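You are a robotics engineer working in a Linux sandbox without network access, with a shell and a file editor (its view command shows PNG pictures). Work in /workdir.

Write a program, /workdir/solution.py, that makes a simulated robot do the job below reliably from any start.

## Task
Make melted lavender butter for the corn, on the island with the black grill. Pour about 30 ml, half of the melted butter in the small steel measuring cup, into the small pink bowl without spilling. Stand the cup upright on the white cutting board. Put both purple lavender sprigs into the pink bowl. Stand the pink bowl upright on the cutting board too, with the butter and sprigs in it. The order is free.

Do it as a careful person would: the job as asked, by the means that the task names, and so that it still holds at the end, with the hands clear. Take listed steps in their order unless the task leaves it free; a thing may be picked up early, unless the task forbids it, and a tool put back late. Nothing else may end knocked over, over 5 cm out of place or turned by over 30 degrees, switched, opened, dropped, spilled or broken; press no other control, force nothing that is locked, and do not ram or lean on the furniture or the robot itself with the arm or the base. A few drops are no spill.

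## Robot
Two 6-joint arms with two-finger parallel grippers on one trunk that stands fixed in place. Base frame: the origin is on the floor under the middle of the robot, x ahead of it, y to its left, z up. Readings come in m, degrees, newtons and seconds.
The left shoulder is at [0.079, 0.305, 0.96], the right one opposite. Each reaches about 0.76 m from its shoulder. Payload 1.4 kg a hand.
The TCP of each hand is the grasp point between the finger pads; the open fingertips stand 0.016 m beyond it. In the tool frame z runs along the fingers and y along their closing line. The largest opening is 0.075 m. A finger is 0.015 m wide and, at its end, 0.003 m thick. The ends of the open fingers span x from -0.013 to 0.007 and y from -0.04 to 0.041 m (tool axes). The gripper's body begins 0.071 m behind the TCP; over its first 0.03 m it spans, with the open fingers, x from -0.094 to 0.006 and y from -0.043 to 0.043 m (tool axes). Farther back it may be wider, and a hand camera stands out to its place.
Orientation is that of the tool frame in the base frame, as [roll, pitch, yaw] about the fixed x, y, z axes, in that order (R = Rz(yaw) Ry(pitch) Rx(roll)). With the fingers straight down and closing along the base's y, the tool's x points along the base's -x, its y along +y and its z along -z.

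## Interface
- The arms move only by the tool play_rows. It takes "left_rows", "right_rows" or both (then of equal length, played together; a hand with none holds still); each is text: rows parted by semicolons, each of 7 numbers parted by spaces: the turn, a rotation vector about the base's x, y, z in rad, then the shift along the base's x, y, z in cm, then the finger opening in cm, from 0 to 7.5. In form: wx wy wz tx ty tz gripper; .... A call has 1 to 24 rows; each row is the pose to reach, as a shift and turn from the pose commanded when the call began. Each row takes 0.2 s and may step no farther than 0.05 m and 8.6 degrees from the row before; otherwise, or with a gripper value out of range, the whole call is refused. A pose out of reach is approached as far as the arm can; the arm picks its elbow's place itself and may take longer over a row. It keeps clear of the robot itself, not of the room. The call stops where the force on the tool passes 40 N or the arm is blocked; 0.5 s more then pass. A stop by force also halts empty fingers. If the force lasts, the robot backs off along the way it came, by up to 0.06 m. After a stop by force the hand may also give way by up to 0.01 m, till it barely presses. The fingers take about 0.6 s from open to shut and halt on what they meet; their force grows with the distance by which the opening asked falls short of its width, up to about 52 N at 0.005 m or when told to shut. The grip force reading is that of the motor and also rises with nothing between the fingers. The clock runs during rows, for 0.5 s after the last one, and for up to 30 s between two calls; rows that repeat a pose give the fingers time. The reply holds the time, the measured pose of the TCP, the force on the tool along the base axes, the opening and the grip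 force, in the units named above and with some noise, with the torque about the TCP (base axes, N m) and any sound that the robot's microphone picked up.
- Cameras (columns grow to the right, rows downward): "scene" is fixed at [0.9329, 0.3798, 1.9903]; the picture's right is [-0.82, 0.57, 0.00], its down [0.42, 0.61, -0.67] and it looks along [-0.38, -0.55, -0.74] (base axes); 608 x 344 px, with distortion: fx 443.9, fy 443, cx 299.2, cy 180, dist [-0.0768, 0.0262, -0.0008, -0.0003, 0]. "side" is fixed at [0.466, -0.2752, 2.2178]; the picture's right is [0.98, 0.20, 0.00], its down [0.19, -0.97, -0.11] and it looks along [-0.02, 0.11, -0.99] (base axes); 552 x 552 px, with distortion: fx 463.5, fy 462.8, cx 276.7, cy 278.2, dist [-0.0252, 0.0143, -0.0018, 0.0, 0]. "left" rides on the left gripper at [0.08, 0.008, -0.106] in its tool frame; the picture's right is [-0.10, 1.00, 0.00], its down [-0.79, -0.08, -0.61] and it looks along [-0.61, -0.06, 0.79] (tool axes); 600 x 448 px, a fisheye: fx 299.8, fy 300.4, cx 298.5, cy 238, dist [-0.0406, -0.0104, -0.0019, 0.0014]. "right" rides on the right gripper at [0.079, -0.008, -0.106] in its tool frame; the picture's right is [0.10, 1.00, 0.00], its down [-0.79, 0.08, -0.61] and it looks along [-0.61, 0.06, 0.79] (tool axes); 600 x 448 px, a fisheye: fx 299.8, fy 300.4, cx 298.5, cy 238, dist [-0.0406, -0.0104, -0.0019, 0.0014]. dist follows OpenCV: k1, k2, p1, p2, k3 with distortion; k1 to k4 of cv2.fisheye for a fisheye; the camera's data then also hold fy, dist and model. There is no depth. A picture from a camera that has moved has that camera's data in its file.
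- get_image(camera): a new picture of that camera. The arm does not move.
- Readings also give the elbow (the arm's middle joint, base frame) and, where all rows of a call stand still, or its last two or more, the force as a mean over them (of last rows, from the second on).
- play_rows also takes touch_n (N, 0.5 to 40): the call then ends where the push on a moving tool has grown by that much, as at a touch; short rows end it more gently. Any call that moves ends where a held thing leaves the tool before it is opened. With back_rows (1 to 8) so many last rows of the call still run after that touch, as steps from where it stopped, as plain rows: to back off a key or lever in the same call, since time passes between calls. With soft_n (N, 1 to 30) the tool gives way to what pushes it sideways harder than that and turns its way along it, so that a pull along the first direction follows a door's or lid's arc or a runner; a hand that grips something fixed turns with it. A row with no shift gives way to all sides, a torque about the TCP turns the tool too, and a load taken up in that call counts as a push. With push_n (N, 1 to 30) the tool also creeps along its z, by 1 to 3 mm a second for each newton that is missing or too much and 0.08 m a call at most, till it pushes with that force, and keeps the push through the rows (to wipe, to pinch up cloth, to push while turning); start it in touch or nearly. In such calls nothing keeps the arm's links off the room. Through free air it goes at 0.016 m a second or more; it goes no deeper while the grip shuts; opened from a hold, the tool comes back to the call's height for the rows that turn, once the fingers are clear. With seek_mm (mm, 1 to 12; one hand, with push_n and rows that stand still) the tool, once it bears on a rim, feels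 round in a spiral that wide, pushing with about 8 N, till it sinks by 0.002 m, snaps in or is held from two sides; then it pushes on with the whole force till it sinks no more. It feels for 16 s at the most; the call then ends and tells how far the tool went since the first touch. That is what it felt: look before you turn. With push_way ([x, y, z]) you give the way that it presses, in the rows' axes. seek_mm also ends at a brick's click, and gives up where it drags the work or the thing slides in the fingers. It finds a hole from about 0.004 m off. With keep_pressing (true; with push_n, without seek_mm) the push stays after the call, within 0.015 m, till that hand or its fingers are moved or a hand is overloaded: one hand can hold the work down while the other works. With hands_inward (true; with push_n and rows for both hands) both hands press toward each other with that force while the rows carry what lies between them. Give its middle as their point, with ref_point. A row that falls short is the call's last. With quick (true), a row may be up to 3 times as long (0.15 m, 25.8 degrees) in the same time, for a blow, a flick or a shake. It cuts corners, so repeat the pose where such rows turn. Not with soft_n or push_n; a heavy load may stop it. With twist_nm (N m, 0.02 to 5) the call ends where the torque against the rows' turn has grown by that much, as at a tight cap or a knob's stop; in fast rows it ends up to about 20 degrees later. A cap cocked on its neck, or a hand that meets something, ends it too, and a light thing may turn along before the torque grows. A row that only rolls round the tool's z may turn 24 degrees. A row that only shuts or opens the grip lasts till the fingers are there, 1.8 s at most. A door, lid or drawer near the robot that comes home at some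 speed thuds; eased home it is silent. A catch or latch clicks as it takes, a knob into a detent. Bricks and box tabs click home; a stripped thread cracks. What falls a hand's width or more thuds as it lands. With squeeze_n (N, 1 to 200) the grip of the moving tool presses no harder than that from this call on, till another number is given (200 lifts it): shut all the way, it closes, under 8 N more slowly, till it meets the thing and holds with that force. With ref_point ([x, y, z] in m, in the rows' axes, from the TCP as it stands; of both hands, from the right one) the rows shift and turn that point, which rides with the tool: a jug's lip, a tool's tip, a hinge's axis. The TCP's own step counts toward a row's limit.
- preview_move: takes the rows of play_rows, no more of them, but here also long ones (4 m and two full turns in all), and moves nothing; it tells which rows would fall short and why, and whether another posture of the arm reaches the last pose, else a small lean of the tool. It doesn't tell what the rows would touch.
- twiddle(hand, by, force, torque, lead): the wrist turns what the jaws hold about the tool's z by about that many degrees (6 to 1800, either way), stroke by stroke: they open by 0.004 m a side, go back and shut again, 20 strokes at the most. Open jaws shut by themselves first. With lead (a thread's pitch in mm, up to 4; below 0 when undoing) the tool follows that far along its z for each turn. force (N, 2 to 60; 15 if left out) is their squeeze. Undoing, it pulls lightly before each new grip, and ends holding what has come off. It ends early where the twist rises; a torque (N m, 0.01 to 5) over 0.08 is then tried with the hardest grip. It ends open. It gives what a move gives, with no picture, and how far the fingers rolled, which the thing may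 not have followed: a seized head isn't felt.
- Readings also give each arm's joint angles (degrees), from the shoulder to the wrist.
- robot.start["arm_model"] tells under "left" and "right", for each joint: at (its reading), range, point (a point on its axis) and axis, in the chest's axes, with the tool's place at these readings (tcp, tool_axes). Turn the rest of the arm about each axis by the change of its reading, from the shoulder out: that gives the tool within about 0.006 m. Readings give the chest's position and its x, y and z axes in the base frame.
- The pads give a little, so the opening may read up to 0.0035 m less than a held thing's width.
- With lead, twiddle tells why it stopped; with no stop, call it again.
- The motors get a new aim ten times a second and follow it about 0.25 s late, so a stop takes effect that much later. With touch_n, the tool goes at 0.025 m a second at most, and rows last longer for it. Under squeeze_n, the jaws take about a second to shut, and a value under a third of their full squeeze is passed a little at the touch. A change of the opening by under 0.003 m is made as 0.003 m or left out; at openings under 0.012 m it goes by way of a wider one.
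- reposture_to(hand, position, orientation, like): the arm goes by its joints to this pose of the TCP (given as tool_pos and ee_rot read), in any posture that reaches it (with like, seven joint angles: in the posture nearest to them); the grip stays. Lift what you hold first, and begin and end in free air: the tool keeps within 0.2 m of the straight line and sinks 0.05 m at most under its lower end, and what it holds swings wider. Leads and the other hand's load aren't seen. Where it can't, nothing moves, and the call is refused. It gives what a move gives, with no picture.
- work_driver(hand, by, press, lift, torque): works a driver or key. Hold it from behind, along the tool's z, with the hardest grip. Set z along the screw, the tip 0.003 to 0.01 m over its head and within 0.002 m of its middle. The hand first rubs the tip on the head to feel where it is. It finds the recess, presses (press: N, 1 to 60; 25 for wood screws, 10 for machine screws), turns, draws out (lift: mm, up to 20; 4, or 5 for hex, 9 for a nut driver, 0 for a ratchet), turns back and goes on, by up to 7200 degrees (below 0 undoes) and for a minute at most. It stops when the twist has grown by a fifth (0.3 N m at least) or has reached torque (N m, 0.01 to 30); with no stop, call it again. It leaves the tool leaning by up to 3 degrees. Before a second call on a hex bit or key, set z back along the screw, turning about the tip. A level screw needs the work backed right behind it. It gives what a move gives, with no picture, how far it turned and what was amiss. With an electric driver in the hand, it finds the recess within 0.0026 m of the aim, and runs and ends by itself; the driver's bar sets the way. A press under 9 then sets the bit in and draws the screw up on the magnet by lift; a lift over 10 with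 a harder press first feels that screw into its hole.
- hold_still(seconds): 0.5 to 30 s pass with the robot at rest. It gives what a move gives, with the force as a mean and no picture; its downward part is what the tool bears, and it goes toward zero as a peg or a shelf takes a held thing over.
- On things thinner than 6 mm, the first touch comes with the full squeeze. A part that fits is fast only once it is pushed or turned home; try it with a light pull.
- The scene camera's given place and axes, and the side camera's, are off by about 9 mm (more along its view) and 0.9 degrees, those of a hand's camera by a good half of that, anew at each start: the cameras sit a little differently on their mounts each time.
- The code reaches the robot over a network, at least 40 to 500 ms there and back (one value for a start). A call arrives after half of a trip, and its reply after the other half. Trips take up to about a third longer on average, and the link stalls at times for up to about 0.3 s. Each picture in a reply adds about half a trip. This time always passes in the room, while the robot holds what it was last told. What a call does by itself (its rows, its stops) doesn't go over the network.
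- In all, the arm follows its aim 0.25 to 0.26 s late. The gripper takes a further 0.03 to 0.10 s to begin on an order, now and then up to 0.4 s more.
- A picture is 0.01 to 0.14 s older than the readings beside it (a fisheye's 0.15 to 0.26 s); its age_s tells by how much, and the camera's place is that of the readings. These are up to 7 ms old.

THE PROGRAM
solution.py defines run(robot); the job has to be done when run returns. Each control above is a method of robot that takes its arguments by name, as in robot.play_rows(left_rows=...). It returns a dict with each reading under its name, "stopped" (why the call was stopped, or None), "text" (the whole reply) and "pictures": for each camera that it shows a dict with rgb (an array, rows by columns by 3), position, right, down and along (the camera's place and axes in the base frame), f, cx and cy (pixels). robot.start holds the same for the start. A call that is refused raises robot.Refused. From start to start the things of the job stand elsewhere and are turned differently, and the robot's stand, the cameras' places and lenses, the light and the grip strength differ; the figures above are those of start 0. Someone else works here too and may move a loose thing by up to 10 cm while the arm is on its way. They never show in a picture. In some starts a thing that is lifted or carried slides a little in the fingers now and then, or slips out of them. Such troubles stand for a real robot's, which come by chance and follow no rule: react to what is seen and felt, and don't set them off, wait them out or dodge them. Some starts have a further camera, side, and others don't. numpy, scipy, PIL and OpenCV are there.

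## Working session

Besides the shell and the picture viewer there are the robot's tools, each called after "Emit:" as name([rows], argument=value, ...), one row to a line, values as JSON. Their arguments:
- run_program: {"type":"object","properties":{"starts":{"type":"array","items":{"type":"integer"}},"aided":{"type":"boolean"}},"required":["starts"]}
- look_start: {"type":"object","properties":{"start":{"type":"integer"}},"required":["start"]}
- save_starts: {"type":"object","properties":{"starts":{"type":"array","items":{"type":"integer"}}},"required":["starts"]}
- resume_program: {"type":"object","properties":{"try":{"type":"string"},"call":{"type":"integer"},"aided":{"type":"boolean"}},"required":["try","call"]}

Start 0 reads:
t: 0.0
left_tool_pos: [0.2925, 0.3757, 1.0333]
left_ee_rot: [-179.7, 0.2, 179.5]
left_ft_force: [-0.4, 0.0, 0.6]
left_torque: [-0.01, -0.01, 0.01]
left_width: 0.0749
left_gripper_force: 0.1
left_joint angles: [-15.4, 4.1, 0.0, 88.1, 87.6, 89.6, -16.0]
left_elbow: [0.0981, 0.31, 1.2231]
right_tool_pos: [0.2367, -0.4626, 1.0346]
right_ee_rot: [-179.6, 0.0, 179.9]
right_ft_force: [-0.7, -0.4, -0.8]
right_torque: [0.02, 0.0, -0.03]
right_width: 0.0749
right_gripper_force: 0.0
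right_joint angles: [-36.2, 1.3, 0.0, 90.8, 87.7, 90.3, -36.1]
right_elbow: [0.0809, -0.3148, 1.2241]
chest position: [-0.0001, -0.0002, 0.9601]
chest axes: [[1.0, 0.0, 0.0], [0.0, 1.0, 0.0], [0.0, 0.0, 1.0]]
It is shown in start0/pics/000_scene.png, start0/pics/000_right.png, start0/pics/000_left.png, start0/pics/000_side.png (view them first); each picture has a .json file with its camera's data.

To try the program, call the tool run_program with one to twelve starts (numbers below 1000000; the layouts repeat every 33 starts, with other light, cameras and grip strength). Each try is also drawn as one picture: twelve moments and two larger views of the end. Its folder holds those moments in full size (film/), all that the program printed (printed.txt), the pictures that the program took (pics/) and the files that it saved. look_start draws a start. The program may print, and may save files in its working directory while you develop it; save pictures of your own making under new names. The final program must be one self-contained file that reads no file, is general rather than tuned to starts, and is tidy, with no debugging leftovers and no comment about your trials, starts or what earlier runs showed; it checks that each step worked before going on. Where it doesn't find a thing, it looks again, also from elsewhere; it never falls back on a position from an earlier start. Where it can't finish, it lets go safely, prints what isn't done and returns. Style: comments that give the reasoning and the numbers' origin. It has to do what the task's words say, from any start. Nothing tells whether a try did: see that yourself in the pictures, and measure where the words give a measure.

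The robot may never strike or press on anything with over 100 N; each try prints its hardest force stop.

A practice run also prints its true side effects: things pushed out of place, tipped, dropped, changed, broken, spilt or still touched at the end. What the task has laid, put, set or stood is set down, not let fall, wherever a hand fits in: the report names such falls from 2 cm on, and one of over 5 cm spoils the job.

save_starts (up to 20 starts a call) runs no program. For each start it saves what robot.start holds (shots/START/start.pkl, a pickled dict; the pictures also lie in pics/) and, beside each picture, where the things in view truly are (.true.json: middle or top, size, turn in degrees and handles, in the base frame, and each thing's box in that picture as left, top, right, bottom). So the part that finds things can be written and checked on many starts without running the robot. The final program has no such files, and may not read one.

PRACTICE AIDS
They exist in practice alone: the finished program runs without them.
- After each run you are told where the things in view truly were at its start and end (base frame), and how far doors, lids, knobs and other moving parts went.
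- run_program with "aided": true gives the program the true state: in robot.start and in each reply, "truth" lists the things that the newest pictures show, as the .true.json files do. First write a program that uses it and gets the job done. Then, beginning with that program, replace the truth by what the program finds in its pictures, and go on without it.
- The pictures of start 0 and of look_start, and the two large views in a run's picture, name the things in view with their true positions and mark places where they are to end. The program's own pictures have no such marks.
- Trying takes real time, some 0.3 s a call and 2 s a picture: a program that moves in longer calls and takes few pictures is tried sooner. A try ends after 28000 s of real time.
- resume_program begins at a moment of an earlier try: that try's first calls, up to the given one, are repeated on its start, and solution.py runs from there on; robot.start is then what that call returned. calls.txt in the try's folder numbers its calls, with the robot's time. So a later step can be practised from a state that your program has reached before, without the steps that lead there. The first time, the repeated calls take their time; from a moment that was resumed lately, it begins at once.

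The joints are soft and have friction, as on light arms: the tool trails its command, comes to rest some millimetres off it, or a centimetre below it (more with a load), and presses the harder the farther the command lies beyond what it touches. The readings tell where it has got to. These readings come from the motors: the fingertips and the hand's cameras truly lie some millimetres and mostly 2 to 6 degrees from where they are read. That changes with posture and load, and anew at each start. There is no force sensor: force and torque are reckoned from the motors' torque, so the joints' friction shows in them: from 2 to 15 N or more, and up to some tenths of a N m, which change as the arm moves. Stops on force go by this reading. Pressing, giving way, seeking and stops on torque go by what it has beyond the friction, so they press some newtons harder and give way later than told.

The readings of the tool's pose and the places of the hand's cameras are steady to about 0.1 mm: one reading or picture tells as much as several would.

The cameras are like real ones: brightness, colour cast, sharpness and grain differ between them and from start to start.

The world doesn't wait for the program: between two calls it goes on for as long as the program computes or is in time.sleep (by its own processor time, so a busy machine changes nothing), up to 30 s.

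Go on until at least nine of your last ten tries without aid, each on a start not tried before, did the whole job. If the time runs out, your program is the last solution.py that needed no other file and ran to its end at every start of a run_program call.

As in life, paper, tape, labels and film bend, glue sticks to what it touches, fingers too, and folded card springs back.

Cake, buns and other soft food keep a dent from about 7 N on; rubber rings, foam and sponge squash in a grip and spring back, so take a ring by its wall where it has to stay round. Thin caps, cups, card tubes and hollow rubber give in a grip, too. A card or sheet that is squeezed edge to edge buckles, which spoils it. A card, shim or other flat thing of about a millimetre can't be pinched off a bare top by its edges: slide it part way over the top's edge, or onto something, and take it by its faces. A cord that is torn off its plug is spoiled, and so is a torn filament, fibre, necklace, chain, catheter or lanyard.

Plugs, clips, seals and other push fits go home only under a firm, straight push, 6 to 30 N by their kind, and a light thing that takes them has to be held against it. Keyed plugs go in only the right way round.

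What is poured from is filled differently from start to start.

```bash
cd /workdir; ls -laR . | head -60; cat start0/pics/*.json; nproc; free -g; python3 -V; pip list 2>/dev/null
```

```text
.:
total 16
drwxr-xr-x  4 agent agent 4096 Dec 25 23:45 .
drwxr-xr-x 22 root  root  4096 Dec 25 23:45 ..
drwxr-xr-x  2 agent agent 4096 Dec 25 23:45 pics
drwxr-xr-x  3 agent agent 4096 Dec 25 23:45 start0

./pics:
total 8
drwxr-xr-x 2 agent agent 4096 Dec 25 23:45 .
drwxr-xr-x 4 agent agent 4096 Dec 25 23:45 ..

./start0:
total 12
drwxr-xr-x 3 agent agent 4096 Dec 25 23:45 .
drwxr-xr-x 4 agent agent 4096 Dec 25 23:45 ..
drwxr-xr-x 2 agent agent 4096 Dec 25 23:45 pics

./start0/pics:
total 1536
drwxr-xr-x 2 agent agent   4096 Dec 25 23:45 .
drwxr-xr-x 3 agent agent   4096 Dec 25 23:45 ..
-rw-r--r-- 1 agent agent    276 Jan  1  1970 000_left.json
-rw-r--r-- 1 agent agent 386675 Jan  1  1970 000_left.png
-rw-r--r-- 1 agent agent    274 Jan  1  1970 000_right.json
-rw-r--r-- 1 agent agent 341102 Jan  1  1970 000_right.png
-rw-r--r-- 1 agent agent    278 Jan  1  1970 000_scene.json
-rw-r--r-- 1 agent agent 320959 Jan  1  1970 000_scene.png
-rw-r--r-- 1 agent agent    271 Jan  1  1970 000_side.json
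-rw-r--r-- 1 agent agent 491189 Jan  1  1970 000_side.png
{"position": [0.2129, 0.3845, 1.1395], "right": [0.106, 0.9944, -0.0051], "down": [0.7835, -0.0803, 0.6161], "along": [0.6122, -0.0692, -0.7876], "f": 299.8, "cx": 298.5, "cy": 238.0, "fy": 300.4, "dist": [-0.0406, -0.0104, -0.0019, 0.0014], "model": "fisheye", "age_s": 0.18}{"position": [0.1569, -0.4696, 1.1409], "right": [-0.0958, 0.9954, -0.007], "down": [0.787, 0.0801, 0.6118], "along": [0.6095, 0.053, -0.791], "f": 299.8, "cx": 298.5, "cy": 238.0, "fy": 300.4, "dist": [-0.0406, -0.0104, -0.0019, 0.0014], "model": "fisheye", "age_s": 0.202}{"position": [0.9329, 0.3798, 1.9903], "right": [-0.8223, 0.5691, 0.0], "down": [0.4226, 0.6106, -0.6697], "along": [-0.3811, -0.5507, -0.7426], "f": 443.9, "cx": 299.2, "cy": 180.0, "fy": 443.0, "dist": [-0.0768, 0.0262, -0.0008, -0.0003, 0], "model": "radial", "age_s": 0.096}{"position": [0.466, -0.2752, 2.2178], "right": [0.9808, 0.195, 0.0], "down": [0.1938, -0.9748, -0.1103], "along": [-0.0215, 0.1082, -0.9939], "f": 463.5, "cx": 276.7, "cy": 278.2, "fy": 462.8, "dist": [-0.0252, 0.0143, -0.0018, 0.0, 0], "model": "radial", "age_s": 0.11}2
               total        used        free      shared  buff/cache   available
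Mem:               3           0           3           0           0           3
Swap:              0           0           0
Python 3.13.15
```

View /workdir/start0/pics/000_scene.png

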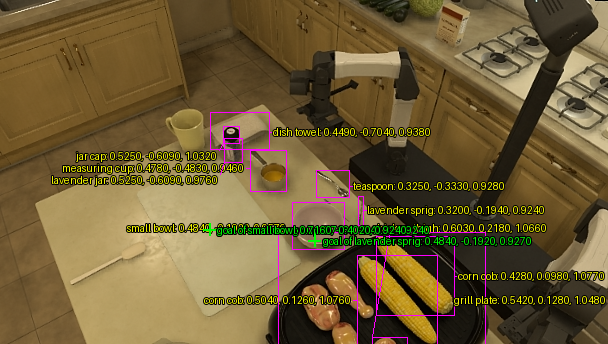

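View /workdir/start0/pics/000_side.png

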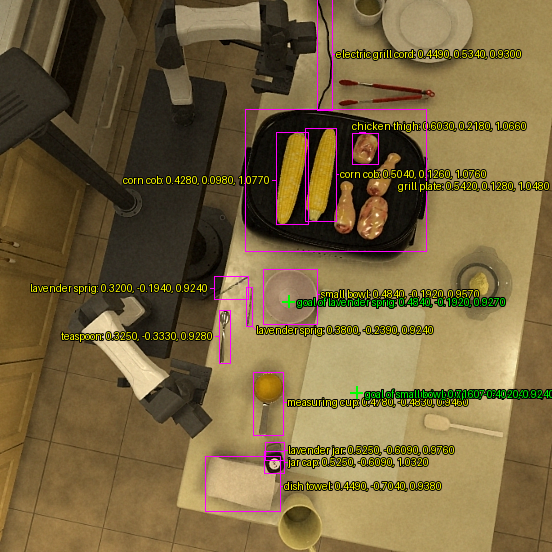

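View /workdir/start0/pics/000_left.png

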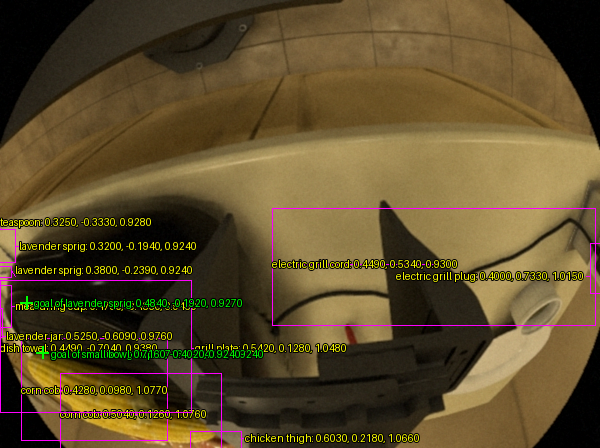

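View /workdir/start0/pics/000_right.png

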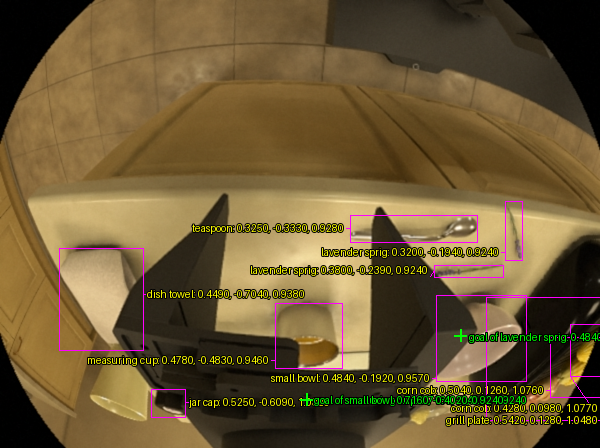

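Emit:
save_starts(starts=[0,1,2,3,4,5,6,7,8,9,10,11,12,13,14,15,16,17,18,19])

```text
shots/0: start.pkl, pics/000_scene.true.json, pics/000_right.true.json, pics/000_left.true.json, pics/000_side.true.json
shots/1: start.pkl, pics/000_scene.true.json, pics/000_right.true.json, pics/000_left.true.json, pics/000_side.true.json
shots/2: start.pkl, pics/000_scene.true.json, pics/000_right.true.json, pics/000_left.true.json, pics/000_side.true.json
shots/3: start.pkl, pics/000_scene.true.json, pics/000_right.true.json, pics/000_left.true.json, pics/000_side.true.json
shots/4: start.pkl, pics/000_scene.true.json, pics/000_right.true.json, pics/000_left.true.json, pics/000_side.true.json
shots/5: start.pkl, pics/000_scene.true.json, pics/000_right.true.json, pics/000_left.true.json, pics/000_side.true.json
shots/6: start.pkl, pics/000_scene.true.json, pics/000_right.true.json, pics/000_left.true.json, pics/000_side.true.json
shots/7: start.pkl, pics/000_scene.true.json, pics/000_right.true.json, pics/000_left.true.json, pics/000_side.true.json
shots/8: start.pkl, pics/000_scene.true.json, pics/000_right.true.json, pics/000_left.true.json, pics/000_side.true.json
shots/9: start.pkl, pics/000_scene.true.json, pics/000_right.true.json, pics/000_left.true.json, pics/000_side.true.json
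shots/10: start.pkl, pics/000_scene.true.json, pics/000_right.true.json, pics/000_left.true.json, pics/000_side.true.json
shots/11: start.pkl, pics/000_scene.true.json, pics/000_right.true.json, pics/000_left.true.json, pics/000_side.true.json
shots/12: start.pkl, pics/000_scene.true.json, pics/000_right.true.json, pics/000_left.true.json, pics/000_side.true.json
shots/13: start.pkl, pics/000_scene.true.json, pics/000_right.true.json, pics/000_left.true.json, pics/000_side.true.json
shots/14: start.pkl, pics/000_scene.true.json, pics/000_right.true.json, pics/000_left.true.json, pics/000_side.true.json
shots/15: start.pkl, pics/000_scene.true.json, pics/000_right.true.json, pics/000_left.true.json, pics/000_side.true.json
shots/16: start.pkl, pics/000_scene.true.json, pics/000_right.true.json, pics/000_left.true.json, pics/000_side.true.json
shots/17: start.pkl, pics/000_scene.true.json, pics/000_right.true.json, pics/000_left.true.json, pics/000_side.true.json
shots/18: start.pkl, pics/000_scene.true.json, pics/000_right.true.json, pics/000_left.true.json, pics/000_side.true.json
shots/19: start.pkl, pics/000_scene.true.json, pics/000_right.true.json, pics/000_left.true.json, pics/000_side.true.json
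```

```bash
cd /workdir; ls -R shots | head -40; python3 -c "
import numpy, scipy, cv2, PIL
print(numpy.__version__, scipy.__version__, cv2.__version__, PIL.__version__)
"; python3 -c "import matplotlib" ; python3 -c "import sklearn"; python3 -c "import torch"; which gcc g++
```

```text
shots:
0
1
10
11
12
13
14
15
16
17
18
19
2
3
4
5
6
7
8
9

shots/0:
pics
start.pkl

shots/0/pics:
000_left.json
000_left.png
000_left.true.json
000_right.json
000_right.png
000_right.true.json
000_scene.json
000_scene.png
000_scene.true.json
000_side.json
000_side.png
000_side.true.json

2.3.5 1.16.1 4.12.0 12.3.0Traceback (most recent call last):
  File "<string>", line 1, in <module>
    import matplotlib
ModuleNotFoundError: No module named 'matplotlib'
Traceback (most recent call last):
  File "<string>", line 1, in <module>
    import sklearn
ModuleNotFoundError: No module named 'sklearn'
Traceback (most recent call last):
  File "<string>", line 1, in <module>
    import torch
ModuleNotFoundError: No module named 'torch'
which: no gcc in (/usr/local/sbin:/usr/local/bin:/usr/sbin:/usr/bin:/sbin:/bin)
which: no g++ in (/usr/local/sbin:/usr/local/bin:/usr/sbin:/usr/bin:/sbin:/bin)
```

```bash
cd /workdir; cat shots/0/pics/000_side.true.json; echo; python3 -c "
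import pickle
s=pickle.load(open('shots/0/start.pkl','rb'))
for k,v in s.items():
    if k=='pictures':
        for c,p in v.items(): print(c,{a:(b if a!='rgb' else b.shape) for a,b in p.items()})
    else: print(k,':',v)
"
```

```text
{"time_s": 0.0, "things": [{"name": "measuring cup", "centre": [0.478, -0.483, 0.946], "size": [0.165, 0.078, 0.052], "yaw": -86.0, "tilt": 0, "foot_top_z": [0.92, 0.972], "handles": [[0.481, -0.532, 0.97]], "box": [253, 372, 283, 435]}, {"name": "small bowl", "centre": [0.484, -0.192, 0.957], "size": [0.145, 0.141, 0.074], "yaw": 90.0, "tilt": 0, "foot_top_z": [0.92, 0.994], "box": [263, 269, 317, 324]}, {"name": "cutting board", "top": [0.716, -0.402, 0.924], "size": [0.46, 0.26], "yaw": 90.0}, {"name": "lavender sprig", "centre": [0.32, -0.194, 0.924], "size": [0.114, 0.008, 0.009], "yaw": 44.0, "tilt": 0, "foot_top_z": [0.92, 0.929], "box": [214, 276, 248, 299]}, {"name": "pink bowl", "top": [0.484, -0.192, 0.927], "size": [0.051, 0.051], "yaw": 90.0}, {"name": "lavender sprig", "centre": [0.38, -0.239, 0.924], "size": [0.114, 0.008, 0.009], "yaw": -85.0, "tilt": 0, "foot_top_z": [0.92, 0.929], "box": [246, 287, 252, 326]}, {"name": "teaspoon", "centre": [0.325, -0.333, 0.928], "size": [0.147, 0.028, 0.016], "yaw": -83.0, "tilt": 1, "foot_top_z": [0.919, 0.936], "box": [219, 310, 230, 363]}, {"name": "electric grill cord", "centre": [0.449, 0.534, 0.93], "corners": [[0.399, 0.721, 0.949], [0.482, 0.306, 0.955], [0.482, 0.306, 0.955], [0.401, 0.722, 0.971]], "top_z": 0.985, "box": [317, -2, 332, 110]}, {"name": "corn cob", "centre": [0.428, 0.098, 1.077], "size": [0.242, 0.056, 0.056], "yaw": -90.0, "tilt": 2, "foot_top_z": [1.045, 1.108], "box": [276, 132, 308, 224]}, {"name": "jar cap", "centre": [0.525, -0.609, 1.032], "size": [0.046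, 0.044, 0.027], "yaw": 117.0, "tilt": 0, "foot_top_z": [1.018, 1.045], "box": [264, 451, 284, 473]}, {"name": "lavender jar", "centre": [0.525, -0.609, 0.976], "size": [0.041, 0.041, 0.112], "yaw": 117.0, "tilt": 0, "foot_top_z": [0.92, 1.032], "box": [265, 442, 284, 460]}, {"name": "dish towel", "centre": [0.449, -0.704, 0.938], "corners": [[0.362, -0.656, 0.925], [0.371, -0.748, 0.953], [0.539, -0.757, 0.934], [0.537, -0.652, 0.936]], "top_z": 0.96, "own_corners": [[0.524, -0.667, 0.934], [0.523, -0.738, 0.927], [0.542, -0.737, 0.939], [0.554, -0.69, 0.926]], "lies_open": 0.2, "box": [205, 456, 280, 511]}, {"name": "corn cob", "centre": [0.504, 0.126, 1.076], "size": [0.25, 0.054, 0.054], "yaw": 90.0, "tilt": 2, "foot_top_z": [1.045, 1.107], "box": [305, 128, 336, 221]}, {"name": "chicken thigh", "centre": [0.603, 0.218, 1.066], "corners": [[0.58, 0.184, 1.06], [0.615, 0.18, 1.061], [0.623, 0.245, 1.078], [0.589, 0.251, 1.06]], "top_z": 1.086, "box": [352, 133, 378, 164]}, {"name": "grill plate", "centre": [0.542, 0.128, 1.048], "size": [0.36, 0.462, 0.016], "yaw": 90.0, "tilt": 0, "foot_top_z": [1.04, 1.056], "box": [245, 109, 426, 251]}, {"name": "electric grill plug", "centre": [0.4, 0.733, 1.015], "size": [0.036, 0.04, 0.043], "yaw": 0.0, "tilt": 90, "foot_top_z": [0.995, 1.035]}]}
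stopped : None
text : t: 0.0
left_tool_pos: [0.2925, 0.3757, 1.0333]
left_ee_rot: [-179.7, 0.2, 179.5]
left_ft_force: [-0.4, 0.0, 0.6]
left_torque: [-0.01, -0.01, 0.01]
left_width: 0.0749
left_gripper_force: 0.1
left_joint angles: [-15.4, 4.1, 0.0, 88.1, 87.6, 89.6, -16.0]
left_elbow: [0.0981, 0.31, 1.2231]
right_tool_pos: [0.2367, -0.4626, 1.0346]
right_ee_rot: [-179.6, 0.0, 179.9]
right_ft_force: [-0.7, -0.4, -0.8]
right_torque: [0.02, 0.0, -0.03]
right_width: 0.0749
right_gripper_force: 0.0
right_joint angles: [-36.2, 1.3, 0.0, 90.8, 87.7, 90.3, -36.1]
right_elbow: [0.0809, -0.3148, 1.2241]
chest position: [-0.0001, -0.0002, 0.9601]
chest axes: [[1.0, 0.0, 0.0], [0.0, 1.0, 0.0], [0.0, 0.0, 1.0]]
t : 0.0
left_tool_pos : [0.2925, 0.3757, 1.0333]
left_ee_rot : [-179.7, 0.2, 179.5]
left_ft_force : [-0.4, 0.0, 0.6]
left_torque : [-0.01, -0.01, 0.01]
left_width : 0.0749
left_gripper_force : 0.1
left_joint angles : [-15.4, 4.1, 0.0, 88.1, 87.6, 89.6, -16.0]
left_elbow : [0.0981, 0.31, 1.2231]
right_tool_pos : [0.2367, -0.4626, 1.0346]
right_ee_rot : [-179.6, 0.0, 179.9]
right_ft_force : [-0.7, -0.4, -0.8]
right_torque : [0.02, 0.0, -0.03]
right_width : 0.0749
right_gripper_force : 0.0
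right_joint angles : [-36.2, 1.3, 0.0, 90.8, 87.7, 90.3, -36.1]
right_elbow : [0.0809, -0.3148, 1.2241]
chest position : [-0.0001, -0.0002, 0.9601]
chest axes : [[1.0, 0.0, 0.0], [0.0, 1.0, 0.0], [0.0, 0.0, 1.0]]
scene {'position': array([0.9329, 0.3798, 1.9903]), 'right': array([-0.8223,  0.5691,  0.    ]), 'down': array([ 0.4226,  0.6106, -0.6697]), 'along': array([-0.3811, -0.5507, -0.7426]), 'f': 443.9, 'cx': 299.2, 'cy': 180.0, 'fy': 443.0, 'dist': array([-0.0768,  0.0262, -0.0008, -0.0003,  0.    ]), 'model': 'radial', 'age_s': 0.096, 'rgb': (344, 608, 3)}
right {'position': array([ 0.1569, -0.4696,  1.1409]), 'right': array([-0.0958,  0.9954, -0.007 ]), 'down': array([0.787 , 0.0801, 0.6118]), 'along': array([ 0.6095,  0.053 , -0.791 ]), 'f': 299.8, 'cx': 298.5, 'cy': 238.0, 'fy': 300.4, 'dist': array([-0.0406, -0.0104, -0.0019,  0.0014]), 'model': 'fisheye', 'age_s': 0.202, 'rgb': (448, 600, 3)}
left {'position': array([0.2129, 0.3845, 1.1395]), 'right': array([ 0.106 ,  0.9944, -0.0051]), 'down': array([ 0.7835, -0.0803,  0.6161]), 'along': array([ 0.6122, -0.0692, -0.7876]), 'f': 299.8, 'cx': 298.5, 'cy': 238.0, 'fy': 300.4, 'dist': array([-0.0406, -0.0104, -0.0019,  0.0014]), 'model': 'fisheye', 'age_s': 0.18, 'rgb': (448, 600, 3)}
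side {'position': array([ 0.466 , -0.2752,  2.2178]), 'right': array([0.9808, 0.195 , 0.    ]), 'down': array([ 0.1938, -0.9748, -0.1103]), 'along': array([-0.0215,  0.1082, -0.9939]), 'f': 463.5, 'cx': 276.7, 'cy': 278.2, 'fy': 462.8, 'dist': array([-0.0252,  0.0143, -0.0018,  0.    ,  0.    ]), 'model': 'radial', 'age_s': 0.11, 'rgb': (552, 552, 3)}
arm_model : {'left': {'at': [-15.44, 4.12, 0.0, 88.09, 87.64, 89.64, -15.96], 'range': [[-148.0, 173.0], [-88.0, 118.0], [0.0, 0.0], [2.0, 175.0], [-88.0, 88.0], [2.0, 178.0], [-118.0, 118.0]], 'point': [[0.06, 0.3, -0.0409], [0.0793, 0.3053, 0.0], [0.0793, 0.3053, 0.0], [0.0976, 0.3103, 0.2633], [0.3358, 0.3761, 0.3138], [0.374, 0.3867, 0.2399], [0.3361, 0.376, 0.2045]], 'axis': [[0.0, 0.0, -1.0], [-0.2662, 0.9639, 0.0], [0.0, 0.0, 0.0], [-0.2662, 0.9639, 0.0], [-0.2662, 0.9639, 0.0], [0.9639, 0.2662, 0.0026], [-0.0042, 0.0054, 1.0]], 'slides': [False, False, False, False, False, False, False], 'tcp': [0.2926, 0.3757, 0.0734], 'tool_axes': [[-1.0, 0.009, -0.0042], [0.009, 0.9999, -0.0053], [0.0042, -0.0054, -1.0]]}, 'right': {'at': [-36.2, 1.34, 0.0, 90.77, 87.65, 90.32, -36.07], 'range': [[-148.0, 173.0], [-88.0, 118.0], [0.0, 0.0], [2.0, 175.0], [-88.0, 88.0], [2.0, 178.0], [-118.0, 118.0]], 'point': [[0.06, -0.3, -0.0409], [0.0762, -0.3118, 0.0], [0.0762, -0.3118, 0.0], [0.0811, -0.3154, 0.2639], [0.2805, -0.4613, 0.3149], [0.3126, -0.4849, 0.2411], [0.2807, -0.4618, 0.2056]], 'axis': [[0.0, 0.0, 1.0], [0.5906, 0.8069, 0.0], [0.0, 0.0, 0.0], [0.5906, 0.8069, 0.0], [0.5906, 0.8069, 0.0], [-0.8069, 0.5906, -0.0042], [0.0001, -0.007, -1.0]], 'slides': [False, False, False, False, False, False, False], 'tcp': [0.2367, -0.4626, 0.0746], 'tool_axes': [[-1.0, 0.0022, -0.0001], [0.0022, 1.0, -0.007], [0.0001, -0.007, -1.0]]}}
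```

Emit:
save_starts(starts=[20,21,22,23,24,25,26,27,28,29,30,31,32,33,34,35,36,37,38,39])

```text
shots/20: start.pkl, pics/000_scene.true.json, pics/000_right.true.json, pics/000_left.true.json, pics/000_side.true.json
shots/21: start.pkl, pics/000_scene.true.json, pics/000_right.true.json, pics/000_left.true.json, pics/000_side.true.json
shots/22: start.pkl, pics/000_scene.true.json, pics/000_right.true.json, pics/000_left.true.json, pics/000_side.true.json
shots/23: start.pkl, pics/000_scene.true.json, pics/000_right.true.json, pics/000_left.true.json, pics/000_side.true.json
shots/24: start.pkl, pics/000_scene.true.json, pics/000_right.true.json, pics/000_left.true.json, pics/000_side.true.json
shots/25: start.pkl, pics/000_scene.true.json, pics/000_right.true.json, pics/000_left.true.json, pics/000_side.true.json
shots/26: start.pkl, pics/000_scene.true.json, pics/000_right.true.json, pics/000_left.true.json, pics/000_side.true.json
shots/27: start.pkl, pics/000_scene.true.json, pics/000_right.true.json, pics/000_left.true.json, pics/000_side.true.json
shots/28: start.pkl, pics/000_scene.true.json, pics/000_right.true.json, pics/000_left.true.json, pics/000_side.true.json
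shots/29: start.pkl, pics/000_scene.true.json, pics/000_right.true.json, pics/000_left.true.json, pics/000_side.true.json
shots/30: start.pkl, pics/000_scene.true.json, pics/000_right.true.json, pics/000_left.true.json, pics/000_side.true.json
shots/31: start.pkl, pics/000_scene.true.json, pics/000_right.true.json, pics/000_left.true.json, pics/000_side.true.json
shots/32: start.pkl, pics/000_scene.true.json, pics/000_right.true.json, pics/000_left.true.json, pics/000_side.true.json
shots/33: start.pkl, pics/000_scene.true.json, pics/000_right.true.json, pics/000_left.true.json, pics/000_side.true.json
shots/34: start.pkl, pics/000_scene.true.json, pics/000_right.true.json, pics/000_left.true.json, pics/000_side.true.json
shots/35: start.pkl, pics/000_scene.true.json, pics/000_right.true.json, pics/000_left.true.json, pics/000_side.true.json
shots/36: start.pkl, pics/000_scene.true.json, pics/000_right.true.json, pics/000_left.true.json, pics/000_side.true.json
shots/37: start.pkl, pics/000_scene.true.json, pics/000_right.true.json, pics/000_left.true.json, pics/000_side.true.json
shots/38: start.pkl, pics/000_scene.true.json, pics/000_right.true.json, pics/000_left.true.json, pics/000_side.true.json
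shots/39: start.pkl, pics/000_scene.true.json, pics/000_right.true.json, pics/000_left.true.json, pics/000_side.true.json
```

```bash
cd /workdir; mkdir -p dev; cat > dev/table.py <<'E'
import json,glob,pickle,sys,os
for s in sorted(int(x) for x in os.listdir('shots')):
    st=pickle.load(open(f'shots/{s}/start.pkl','rb'))
    th={}
    for f in glob.glob(f'shots/{s}/pics/*.true.json'):
        for t in json.load(open(f))['things']:
            c=t.get('centre',t.get('top'))
            th[(t['name'],tuple(c))]=t
    print('START',s,list(st['pictures']),'R',st['right_tool_pos'],'L',st['left_tool_pos'],'chest',st['chest position'],'scene',st['pictures']['scene']['position'],st['pictures']['scene']['rgb'].shape)
    for (n,c),t in sorted(th.items()):
        if n in('measuring cup','small bowl','cutting board','lavender sprig','teaspoon','grill plate','lavender jar'):
            print('   ',n,c,t.get('size'),t.get('yaw'),t.get('handles',''))
E
python3 dev/table.py | head -190
```

```text
START 0 ['scene', 'right', 'left', 'side'] R [0.2367, -0.4626, 1.0346] L [0.2925, 0.3757, 1.0333] chest [-0.0001, -0.0002, 0.9601] scene [0.9329 0.3798 1.9903] (344, 608, 3)
    cutting board (0.716, -0.402, 0.924) [0.46, 0.26] 90.0 
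    grill plate (0.542, 0.128, 1.048) [0.36, 0.462, 0.016] 90.0 
    lavender jar (0.525, -0.609, 0.976) [0.041, 0.041, 0.112] 117.0 
    lavender sprig (0.32, -0.194, 0.924) [0.114, 0.008, 0.009] 44.0 
    lavender sprig (0.38, -0.239, 0.924) [0.114, 0.008, 0.009] -85.0 
    measuring cup (0.478, -0.483, 0.946) [0.165, 0.078, 0.052] -86.0 [[0.481, -0.532, 0.97]]
    small bowl (0.484, -0.192, 0.957) [0.145, 0.141, 0.074] 90.0 
    teaspoon (0.325, -0.333, 0.928) [0.147, 0.028, 0.016] -83.0 
START 1 ['scene', 'right', 'left', 'side'] R [0.2374, -0.463, 1.0345] L [0.2366, 0.4626, 1.0344] chest [0.0002, -0.0001, 0.9602] scene [ 0.8624 -0.6715  1.9325] (344, 608, 3)
    cutting board (0.716, -0.302, 0.924) [0.46, 0.26] 90.0 
    grill plate (0.542, 0.228, 1.048) [0.36, 0.462, 0.016] 90.0 
    lavender jar (0.525, -0.509, 0.976) [0.041, 0.041, 0.112] 117.0 
    lavender sprig (0.324, -0.119, 0.924) [0.114, 0.008, 0.009] -18.0 
    lavender sprig (0.384, -0.088, 0.924) [0.114, 0.008, 0.009] -80.0 
    measuring cup (0.453, -0.402, 0.946) [0.165, 0.078, 0.052] -159.0 [[0.407, -0.42, 0.97]]
    small bowl (0.484, -0.092, 0.957) [0.145, 0.141, 0.074] 90.0 
    teaspoon (0.325, -0.233, 0.928) [0.147, 0.028, 0.016] -83.0 
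START 2 ['scene', 'right', 'left', 'side'] R [0.3975, -0.3, 0.8848] L [0.2364, 0.4628, 1.0344] chest [0.0001, 0.0002, 0.96] scene [0.0356 0.9728 1.7643] (344, 608, 3)
    cutting board (0.716, 0.498, 0.924) [0.46, 0.26] 90.0 
    lavender jar (0.525, 0.291, 0.976) [0.041, 0.041, 0.112] 117.0 
    lavender sprig (0.328, 0.811, 0.924) [0.114, 0.008, 0.009] -7.0 
    lavender sprig (0.347, 0.72, 0.924) [0.114, 0.008, 0.009] 54.0 
    measuring cup (0.452, 0.531, 0.946) [0.165, 0.078, 0.052] -3.0 [[0.501, 0.528, 0.97]]
    small bowl (0.484, 0.708, 0.957) [0.145, 0.141, 0.074] 90.0 
    teaspoon (0.325, 0.567, 0.928) [0.147, 0.028, 0.016] -83.0 
START 3 ['scene', 'right', 'left', 'side'] R [0.2365, -0.4633, 1.0345] L [0.303, 0.3016, 1.0324] chest [-0.0001, -0.0, 0.96] scene [ 1.1862 -0.7386  1.7506] (344, 608, 3)
    cutting board (0.716, -0.452, 0.924) [0.46, 0.26] 90.0 
    grill plate (0.542, 0.078, 1.048) [0.36, 0.462, 0.016] 90.0 
    lavender jar (0.525, -0.659, 0.976) [0.041, 0.041, 0.112] 117.0 
    lavender sprig (0.328, -0.172, 0.924) [0.114, 0.008, 0.009] 12.0 
    lavender sprig (0.38, -0.265, 0.924) [0.114, 0.008, 0.009] 81.0 
    measuring cup (0.465, -0.468, 0.946) [0.165, 0.078, 0.052] -10.0 [[0.513, -0.477, 0.97]]
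    small bowl (0.484, -0.242, 0.957) [0.145, 0.141, 0.074] 90.0 
    teaspoon (0.325, -0.383, 0.928) [0.147, 0.028, 0.016] -83.0 
START 4 ['scene', 'right', 'left', 'side'] R [0.2371, -0.4635, 1.0347] L [0.3059, 0.3029, 1.0331] chest [-0.0, -0.0001, 0.96] scene [ 1.1438 -0.6083  1.9258] (344, 608, 3)
    cutting board (0.716, -0.502, 0.924) [0.46, 0.26] 90.0 
    grill plate (0.542, 0.028, 1.048) [0.36, 0.462, 0.016] 90.0 
    lavender sprig (0.326, -0.181, 0.924) [0.114, 0.008, 0.009] -7.0 
    lavender sprig (0.34, -0.231, 0.924) [0.114, 0.008, 0.009] -2.0 
    measuring cup (0.446, -0.481, 0.946) [0.165, 0.078, 0.052] 92.0 [[0.444, -0.432, 0.97]]
    small bowl (0.484, -0.292, 0.957) [0.145, 0.141, 0.074] 90.0 
    teaspoon (0.325, -0.433, 0.928) [0.147, 0.028, 0.016] -83.0 
START 5 ['scene', 'right', 'left', 'side'] R [0.2369, -0.4629, 1.0346] L [0.2922, 0.378, 1.0337] chest [-0.0001, -0.0002, 0.96] scene [ 1.3688 -0.0515  1.7734] (344, 608, 3)
    cutting board (0.716, -0.402, 0.924) [0.46, 0.26] 90.0 
    grill plate (0.542, 0.128, 1.048) [0.36, 0.462, 0.016] 90.0 
    lavender jar (0.525, -0.609, 0.976) [0.041, 0.041, 0.112] 117.0 
    lavender sprig (0.334, -0.077, 0.924) [0.114, 0.008, 0.009] 2.0 
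    lavender sprig (0.373, -0.19, 0.924) [0.114, 0.008, 0.009] 97.0 
    measuring cup (0.505, -0.408, 0.946) [0.165, 0.078, 0.052] -83.0 [[0.51, -0.456, 0.97]]
    small bowl (0.483, -0.231, 0.957) [0.145, 0.141, 0.074] -94.0 
    teaspoon (0.325, -0.333, 0.928) [0.147, 0.028, 0.016] -83.0 
START 6 ['scene', 'right', 'left', 'side'] R [0.3977, -0.3026, 0.8831] L [0.2367, 0.4629, 1.0346] chest [0.0002, 0.0, 0.9601] scene [0.9563 1.029  2.2192] (344, 608, 3)
    cutting board (0.716, 0.498, 0.924) [0.46, 0.26] 90.0 
    lavender jar (0.525, 0.291, 0.976) [0.041, 0.041, 0.112] 117.0 
    lavender sprig (0.338, 0.735, 0.924) [0.114, 0.008, 0.009] -40.0 
    lavender sprig (0.345, 0.81, 0.924) [0.114, 0.008, 0.009] 176.0 
    measuring cup (0.418, 0.516, 0.946) [0.165, 0.078, 0.052] 77.0 [[0.429, 0.564, 0.97]]
    small bowl (0.484, 0.708, 0.957) [0.145, 0.141, 0.074] 90.0 
    teaspoon (0.325, 0.567, 0.928) [0.147, 0.028, 0.016] -83.0 
START 7 ['scene', 'right', 'left', 'side'] R [0.397, -0.3002, 0.8845] L [0.2356, 0.4583, 1.0345] chest [-0.0002, 0.0001, 0.96] scene [0.0579 0.7862 1.9143] (344, 608, 3)
    cutting board (0.716, 0.498, 0.924) [0.46, 0.26] 90.0 
    lavender jar (0.525, 0.291, 0.976) [0.041, 0.041, 0.112] 117.0 
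    lavender sprig (0.316, 0.715, 0.924) [0.114, 0.008, 0.009] 84.0 
    lavender sprig (0.327, 0.795, 0.924) [0.114, 0.008, 0.009] -180.0 
    measuring cup (0.468, 0.447, 0.946) [0.165, 0.078, 0.052] 163.0 [[0.422, 0.461, 0.97]]
    small bowl (0.472, 0.735, 0.957) [0.145, 0.141, 0.074] -87.0 
    teaspoon (0.325, 0.567, 0.928) [0.147, 0.028, 0.016] -83.0 
START 8 ['scene', 'right', 'left', 'side'] R [0.2368, -0.4628, 1.0348] L [0.2929, 0.3776, 1.0335] chest [0.0001, -0.0001, 0.9601] scene [ 0.6847 -0.844   1.9298] (344, 608, 3)
    cutting board (0.716, -0.402, 0.924) [0.46, 0.26] 90.0 
    grill plate (0.542, 0.128, 1.048) [0.36, 0.462, 0.016] 90.0 
    lavender jar (0.525, -0.609, 0.976) [0.041, 0.041, 0.112] 117.0 
    lavender sprig (0.346, -0.094, 0.924) [0.114, 0.008, 0.009] -1.0 
    lavender sprig (0.347, -0.164, 0.924) [0.114, 0.008, 0.009] -135.0 
    measuring cup (0.449, -0.372, 0.946) [0.165, 0.078, 0.052] -51.0 [[0.479, -0.41, 0.97]]
    small bowl (0.484, -0.192, 0.957) [0.145, 0.141, 0.074] 90.0 
    teaspoon (0.325, -0.333, 0.928) [0.147, 0.028, 0.016] -83.0 
START 9 ['scene', 'right', 'left', 'side'] R [0.2372, -0.4624, 1.0347] L [0.3065, 0.2982, 1.0328] chest [-0.0001, -0.0, 0.9601] scene [ 0.9338 -0.5943  1.8431] (344, 608, 3)
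    cutting board (0.766, -0.152, 0.924) [0.46, 0.26] 90.0 
    grill plate (0.592, 0.378, 1.048) [0.36, 0.462, 0.016] 90.0 
    lavender jar (0.575, -0.359, 0.976) [0.041, 0.041, 0.112] 117.0 
    lavender sprig (0.37, 0.066, 0.924) [0.114, 0.008, 0.009] 73.0 
    lavender sprig (0.377, 0.145, 0.924) [0.114, 0.008, 0.009] -180.0 
    measuring cup (0.516, -0.175, 0.946) [0.165, 0.078, 0.052] -164.0 [[0.47, -0.189, 0.97]]
    small bowl (0.534, 0.034, 0.957) [0.145, 0.141, 0.074] -96.0 
    teaspoon (0.375, -0.083, 0.928) [0.147, 0.028, 0.016] -83.0 
START 10 ['scene', 'right', 'left', 'side'] R [0.3989, -0.3, 0.8849] L [0.2369, 0.4626, 1.0346] chest [-0.0002, 0.0001, 0.9601] scene [1.0263 0.8509 1.8171] (344, 608, 3)
    cutting board (0.716, 0.498, 0.924) [0.46, 0.26] 90.0 
    lavender jar (0.525, 0.291, 0.976) [0.041, 0.041, 0.112] 117.0 
    lavender sprig (0.327, 0.795, 0.924) [0.114, 0.008, 0.009] -180.0 
    lavender sprig (0.341, 0.714, 0.924) [0.114, 0.008, 0.009] 115.0 
    measuring cup (0.482, 0.529, 0.946) [0.165, 0.078, 0.052] 66.0 [[0.502, 0.573, 0.97]]
    small bowl (0.484, 0.708, 0.957) [0.145, 0.141, 0.074] 90.0 
    teaspoon (0.325, 0.567, 0.928) [0.147, 0.028, 0.016] -83.0 
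START 11 ['scene', 'right', 'left', 'side'] R [0.237, -0.463, 1.0347] L [0.2366, 0.4633, 1.0346] chest [0.0002, 0.0001, 0.9599] scene [ 1.4574 -0.6471  1.995 ] (344, 608, 3)
    cutting board (0.716, -0.302, 0.924) [0.46, 0.26] 90.0 
    grill plate (0.542, 0.228, 1.048) [0.36, 0.462, 0.016] 90.0 
    lavender jar (0.525, -0.509, 0.976) [0.041, 0.041, 0.112] 117.0 
    lavender sprig (0.328, -0.052, 0.924) [0.114, 0.008, 0.009] 55.0 
    lavender sprig (0.393, -0.162, 0.924) [0.114, 0.008, 0.009] -91.0 
    measuring cup (0.474, -0.272, 0.946) [0.165, 0.078, 0.052] -104.0 [[0.463, -0.319, 0.97]]
    small bowl (0.482, -0.064, 0.957) [0.145, 0.141, 0.074] -90.0 
    teaspoon (0.325, -0.233, 0.928) [0.147, 0.028, 0.016] -83.0 
START 12 ['scene', 'right', 'left', 'side'] R [0.2368, -0.4628, 1.0346] L [0.3053, 0.3026, 1.0328] chest [-0.0001, 0.0003, 0.9599] scene [ 0.4982 -0.9842  1.929 ] (344, 608, 3)
    cutting board (0.716, -0.502, 0.924) [0.46, 0.26] 90.0 
    grill plate (0.542, 0.028, 1.048) [0.36, 0.462, 0.016] 90.0 
    lavender sprig (0.326, -0.223, 0.924) [0.114, 0.008, 0.009] 158.0 
    lavender sprig (0.344, -0.28, 0.924) [0.114, 0.008, 0.009] -21.0 
    measuring cup (0.461, -0.462, 0.946) [0.165, 0.078, 0.052] 33.0 [[0.502, -0.435, 0.97]]
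    small bowl (0.484, -0.292, 0.957) [0.145, 0.141, 0.074] 90.0 
    teaspoon (0.325, -0.433, 0.928) [0.147, 0.028, 0.016] -83.0 
START 13 ['scene', 'right', 'left', 'side'] R [0.2382, -0.461, 1.0342] L [0.2922, 0.3776, 1.0336] chest [-0.0001, 0.0, 0.9601] scene [ 0.2576 -0.7708  1.987 ] (344, 608, 3)
    cutting board (0.716, -0.402, 0.924) [0.46, 0.26] 90.0 
    grill plate (0.542, 0.128, 1.048) [0.36, 0.462, 0.016] 90.0 
    lavender jar (0.525, -0.609, 0.976) [0.041, 0.041, 0.112] 117.0 
    lavender sprig (0.361, -0.088, 0.924) [0.114, 0.008, 0.009] 171.0 
    lavender sprig (0.382, -0.203, 0.924) [0.114, 0.008, 0.009] 84.0 
    measuring cup (0.423, -0.491, 0.946) [0.165, 0.078, 0.052] -85.0 [[0.427, -0.54, 0.97]]
    small bowl (0.483, -0.215, 0.957) [0.145, 0.141, 0.074] 87.0 
    teaspoon (0.325, -0.333, 0.928) [0.147, 0.028, 0.016] -83.0 
START 14 ['scene', 'right', 'left', 'side'] R [0.2377, -0.4615, 1.034] L [0.2923, 0.3778, 1.0334] chest [-0.0001, -0.0001, 0.9599] scene [ 1.2396 -0.5466  1.8035] (344, 608, 3)
    cutting board (0.716, -0.402, 0.924) [0.46, 0.26] 90.0 
    grill plate (0.542, 0.128, 1.048) [0.36, 0.462, 0.016] 90.0 
    lavender jar (0.525, -0.609, 0.976) [0.041, 0.041, 0.112] 117.0 
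    lavender sprig (0.327, -0.228, 0.924) [0.114, 0.008, 0.009] 14.0 
    lavender sprig (0.331, -0.184, 0.924) [0.114, 0.008, 0.009] 1.0 
    measuring cup (0.475, -0.422, 0.946) [0.165, 0.078, 0.052] -122.0 [[0.449, -0.463, 0.97]]
    small bowl (0.476, -0.157, 0.957) [0.145, 0.141, 0.074] -90.0 
    teaspoon (0.325, -0.333, 0.928) [0.147, 0.028, 0.016] -83.0 
START 15 ['scene', 'right', 'left', 'side'] R [0.2361, -0.4631, 1.0344] L [0.3052, 0.298, 1.0323] chest [0.0, -0.0, 0.96] scene [ 1.2803 -0.6155  1.7839] (344, 608, 3)
    cutting board (0.716, -0.502, 0.924) [0.46, 0.26] 90.0 
    grill plate (0.542, 0.028, 1.048) [0.36, 0.462, 0.016] 90.0 
    lavender sprig (0.324, -0.209, 0.924) [0.114, 0.008, 0.009] 17.0 
    lavender sprig (0.363, -0.26, 0.924) [0.114, 0.008, 0.009] -180.0 
    measuring cup (0.421, -0.478, 0.946) [0.165, 0.078, 0.052] 87.0 [[0.424, -0.429, 0.97]]
    small bowl (0.484, -0.292, 0.957) [0.145, 0.141, 0.074] 90.0 
    teaspoon (0.325, -0.433, 0.928) [0.147, 0.028, 0.016] -83.0 
START 16 ['scene', 'right', 'left', 'side'] R [0.2371, -0.4622, 1.0344] L [0.3035, 0.2983, 1.0328] chest [0.0, -0.0, 0.96] scene [ 1.1102 -0.082   2.0684] (344, 608, 3)
    cutting board (0.716, -0.602, 0.924) [0.46, 0.26] 90.0 
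    grill plate (0.542, -0.072, 1.048) [0.36, 0.462, 0.016] 90.0 
    lavender sprig (0.327, -0.305, 0.924) [0.114, 0.008, 0.009] -180.0 
    lavender sprig (0.435, -0.283, 0.924) [0.114, 0.008, 0.009] 179.0 
    measuring cup (0.467, -0.573, 0.946) [0.165, 0.078, 0.052] 5.0 [[0.516, -0.569, 0.97]]
    small bowl (0.484, -0.392, 0.957) [0.145, 0.141, 0.074] 90.0 
    teaspoon (0.325, -0.533, 0.928) [0.147, 0.028, 0.016] -83.0 
START 17 ['scene', 'right', 'left', 'side'] R [0.2367, -0.4624, 1.0338] L [0.3117, 0.2999, 1.033] chest [-0.0001, 0.0, 0.9599] scene [ 0.6396 -1.0098  1.8281] (344, 608, 3)
    cutting board (0.716, -0.452, 0.924) [0.46, 0.26] 90.0 
    grill plate (0.542, 0.078, 1.048) [0.36, 0.462, 0.016] 90.0 
    lavender jar (0.525, -0.659, 0.976) [0.041, 0.041, 0.112] 117.0 
    lavender sprig (0.319, -0.183, 0.924) [0.114, 0.008, 0.009] 43.0 
    lavender sprig (0.34, -0.254, 0.924) [0.114, 0.008, 0.009] 180.0 
    measuring cup (0.459, -0.428, 0.946) [0.165, 0.078, 0.052] 36.0 [[0.499, -0.4, 0.97]]
    small bowl (0.484, -0.242, 0.957) [0.145, 0.141, 0.074] 90.0 
    teaspoon (0.325, -0.383, 0.928) [0.147, 0.028, 0.016] -83.0 
START 18 ['scene', 'right', 'left', 'side'] R [0.3982, -0.3, 0.8847] L [0.2365, 0.4631, 1.0346] chest [-0.0003, 0.0, 0.96] scene [0.1586 1.0744 2.2111] (344, 608, 3)
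    cutting board (0.716, 0.498, 0.924) [0.46, 0.26] 90.0 
    lavender jar (0.525, 0.291, 0.976) [0.041, 0.041, 0.112] 117.0 
    lavender sprig (0.341, 0.683, 0.924) [0.114, 0.008, 0.009] 161.0 
    lavender sprig (0.347, 0.773, 0.924) [0.114, 0.008, 0.009] 130.0 
    measuring cup (0.452, 0.533, 0.946) [0.165, 0.078, 0.052] 85.0 [[0.456, 0.582, 0.97]]
    small bowl (0.484, 0.708, 0.957) [0.145, 0.141, 0.074] 90.0 
    teaspoon (0.325, 0.567, 0.928) [0.147, 0.028, 0.016] -83.0 
START 19 ['scene', 'right', 'left', 'side'] R [0.2372, -0.463, 1.0347] L [0.292, 0.3781, 1.0335] chest [-0.0, 0.0001, 0.9599] scene [ 0.7135 -1.0279  1.708 ] (344, 608, 3)
    cutting board (0.716, -0.402, 0.924) [0.46, 0.26] 90.0 
    grill plate (0.542, 0.128, 1.048) [0.36, 0.462, 0.016] 90.0 
    lavender jar (0.525, -0.609, 0.976) [0.041, 0.041, 0.112] 117.0 
    lavender sprig (0.337, -0.095, 0.924) [0.114, 0.008, 0.009] -8.0 
    lavender sprig (0.349, -0.189, 0.924) [0.114, 0.008, 0.009] -41.0 
    measuring cup (0.454, -0.366, 0.946) [0.165, 0.078, 0.052] 147.0 [[0.413, -0.34, 0.97]]
    small bowl (0.486, -0.159, 0.957) [0.145, 0.141, 0.074] -89.0 
    teaspoon (0.325, -0.333, 0.928) [0.147, 0.028, 0.016] -83.0 
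START 20 ['scene', 'right', 'left', 'side'] R [0.3987, -0.3021, 0.8846] L [0.2368, 0.4628, 1.0346] chest [0.0, 0.0001, 0.9601] scene [0.4541 1.0939 1.7894] (344, 608, 3)
    cutting board (0.716, 0.498, 0.924) [0.46, 0.26] 90.0 
    lavender jar (0.525, 0.291, 0.976) [0.041, 0.041, 0.112] 117.0 
    lavender sprig (0.342, 0.731, 0.924) [0.114, 0.008, 0.009] -20.0 
    lavender sprig (0.356, 0.817, 0.924) [0.114, 0.008, 0.009] -171.0 
    measuring cup (0.433, 0.499, 0.946) [0.165, 0.078, 0.052] -79.0 [[0.442, 0.452, 0.97]]
    small bowl (0.484, 0.708, 0.957) [0.145, 0.141, 0.074] 90.0 
    teaspoon (0.325, 0.567, 0.928) [0.147, 0.028, 0.016] -83.0 
START 21 ['scene', 'right', 'left', 'side'] R [0.238, -0.4612, 1.0338] L [0.2936, 0.376, 1.0329] chest [0.0, -0.0, 0.9599] scene [ 0.1949 -0.759   1.9768] (344, 608, 3)
    cutting board (0.716, -0.402, 0.924) [0.46, 0.26] 90.0 
    grill plate (0.542, 0.128, 1.048) [0.36, 0.462, 0.016] 90.0 
    lavender jar (0.525, -0.609, 0.976) [0.041, 0.041, 0.112] 117.0 
    lavender sprig (0.331, -0.136, 0.924) [0.114, 0.008, 0.009] -20.0 
    lavender sprig (0.394, -0.206, 0.924) [0.114, 0.008, 0.009] 94.0 
    measuring cup (0.464, -0.463, 0.946) [0.165, 0.078, 0.052] -163.0 [[0.417, -0.478, 0.97]]
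    small bowl (0.487, -0.149, 0.957) [0.145, 0.141, 0.074] -177.0 
    teaspoon (0.325, -0.333, 0.928) [0.147, 0.028, 0.016] -83.0 
START 22 ['scene', 'right', 'left', 'side'] R [0.2364, -0.4606, 1.0336] L [0.3063, 0.3002, 1.0319] chest [-0.0, -0.0002, 0.96] scene [ 0.7711 -0.9173  1.8849] (344, 608, 3)
    cutting board (0.716, -0.452, 0.924) [0.46, 0.26] 90.0 Traceback (most recent call last):
  File "/workdir/dev/table.py", line 12, in <module>
    print('   ',n,c,t.get('size'),t.get('yaw'),t.get('handles',''))
    ~~~~~^^^^^^^^^^^^^^^^^^^^^^^^^^^^^^^^^^^^^^^^^^^^^^^^^^^^^^^^^^
BrokenPipeError: [Errno 32] Broken pipe
```

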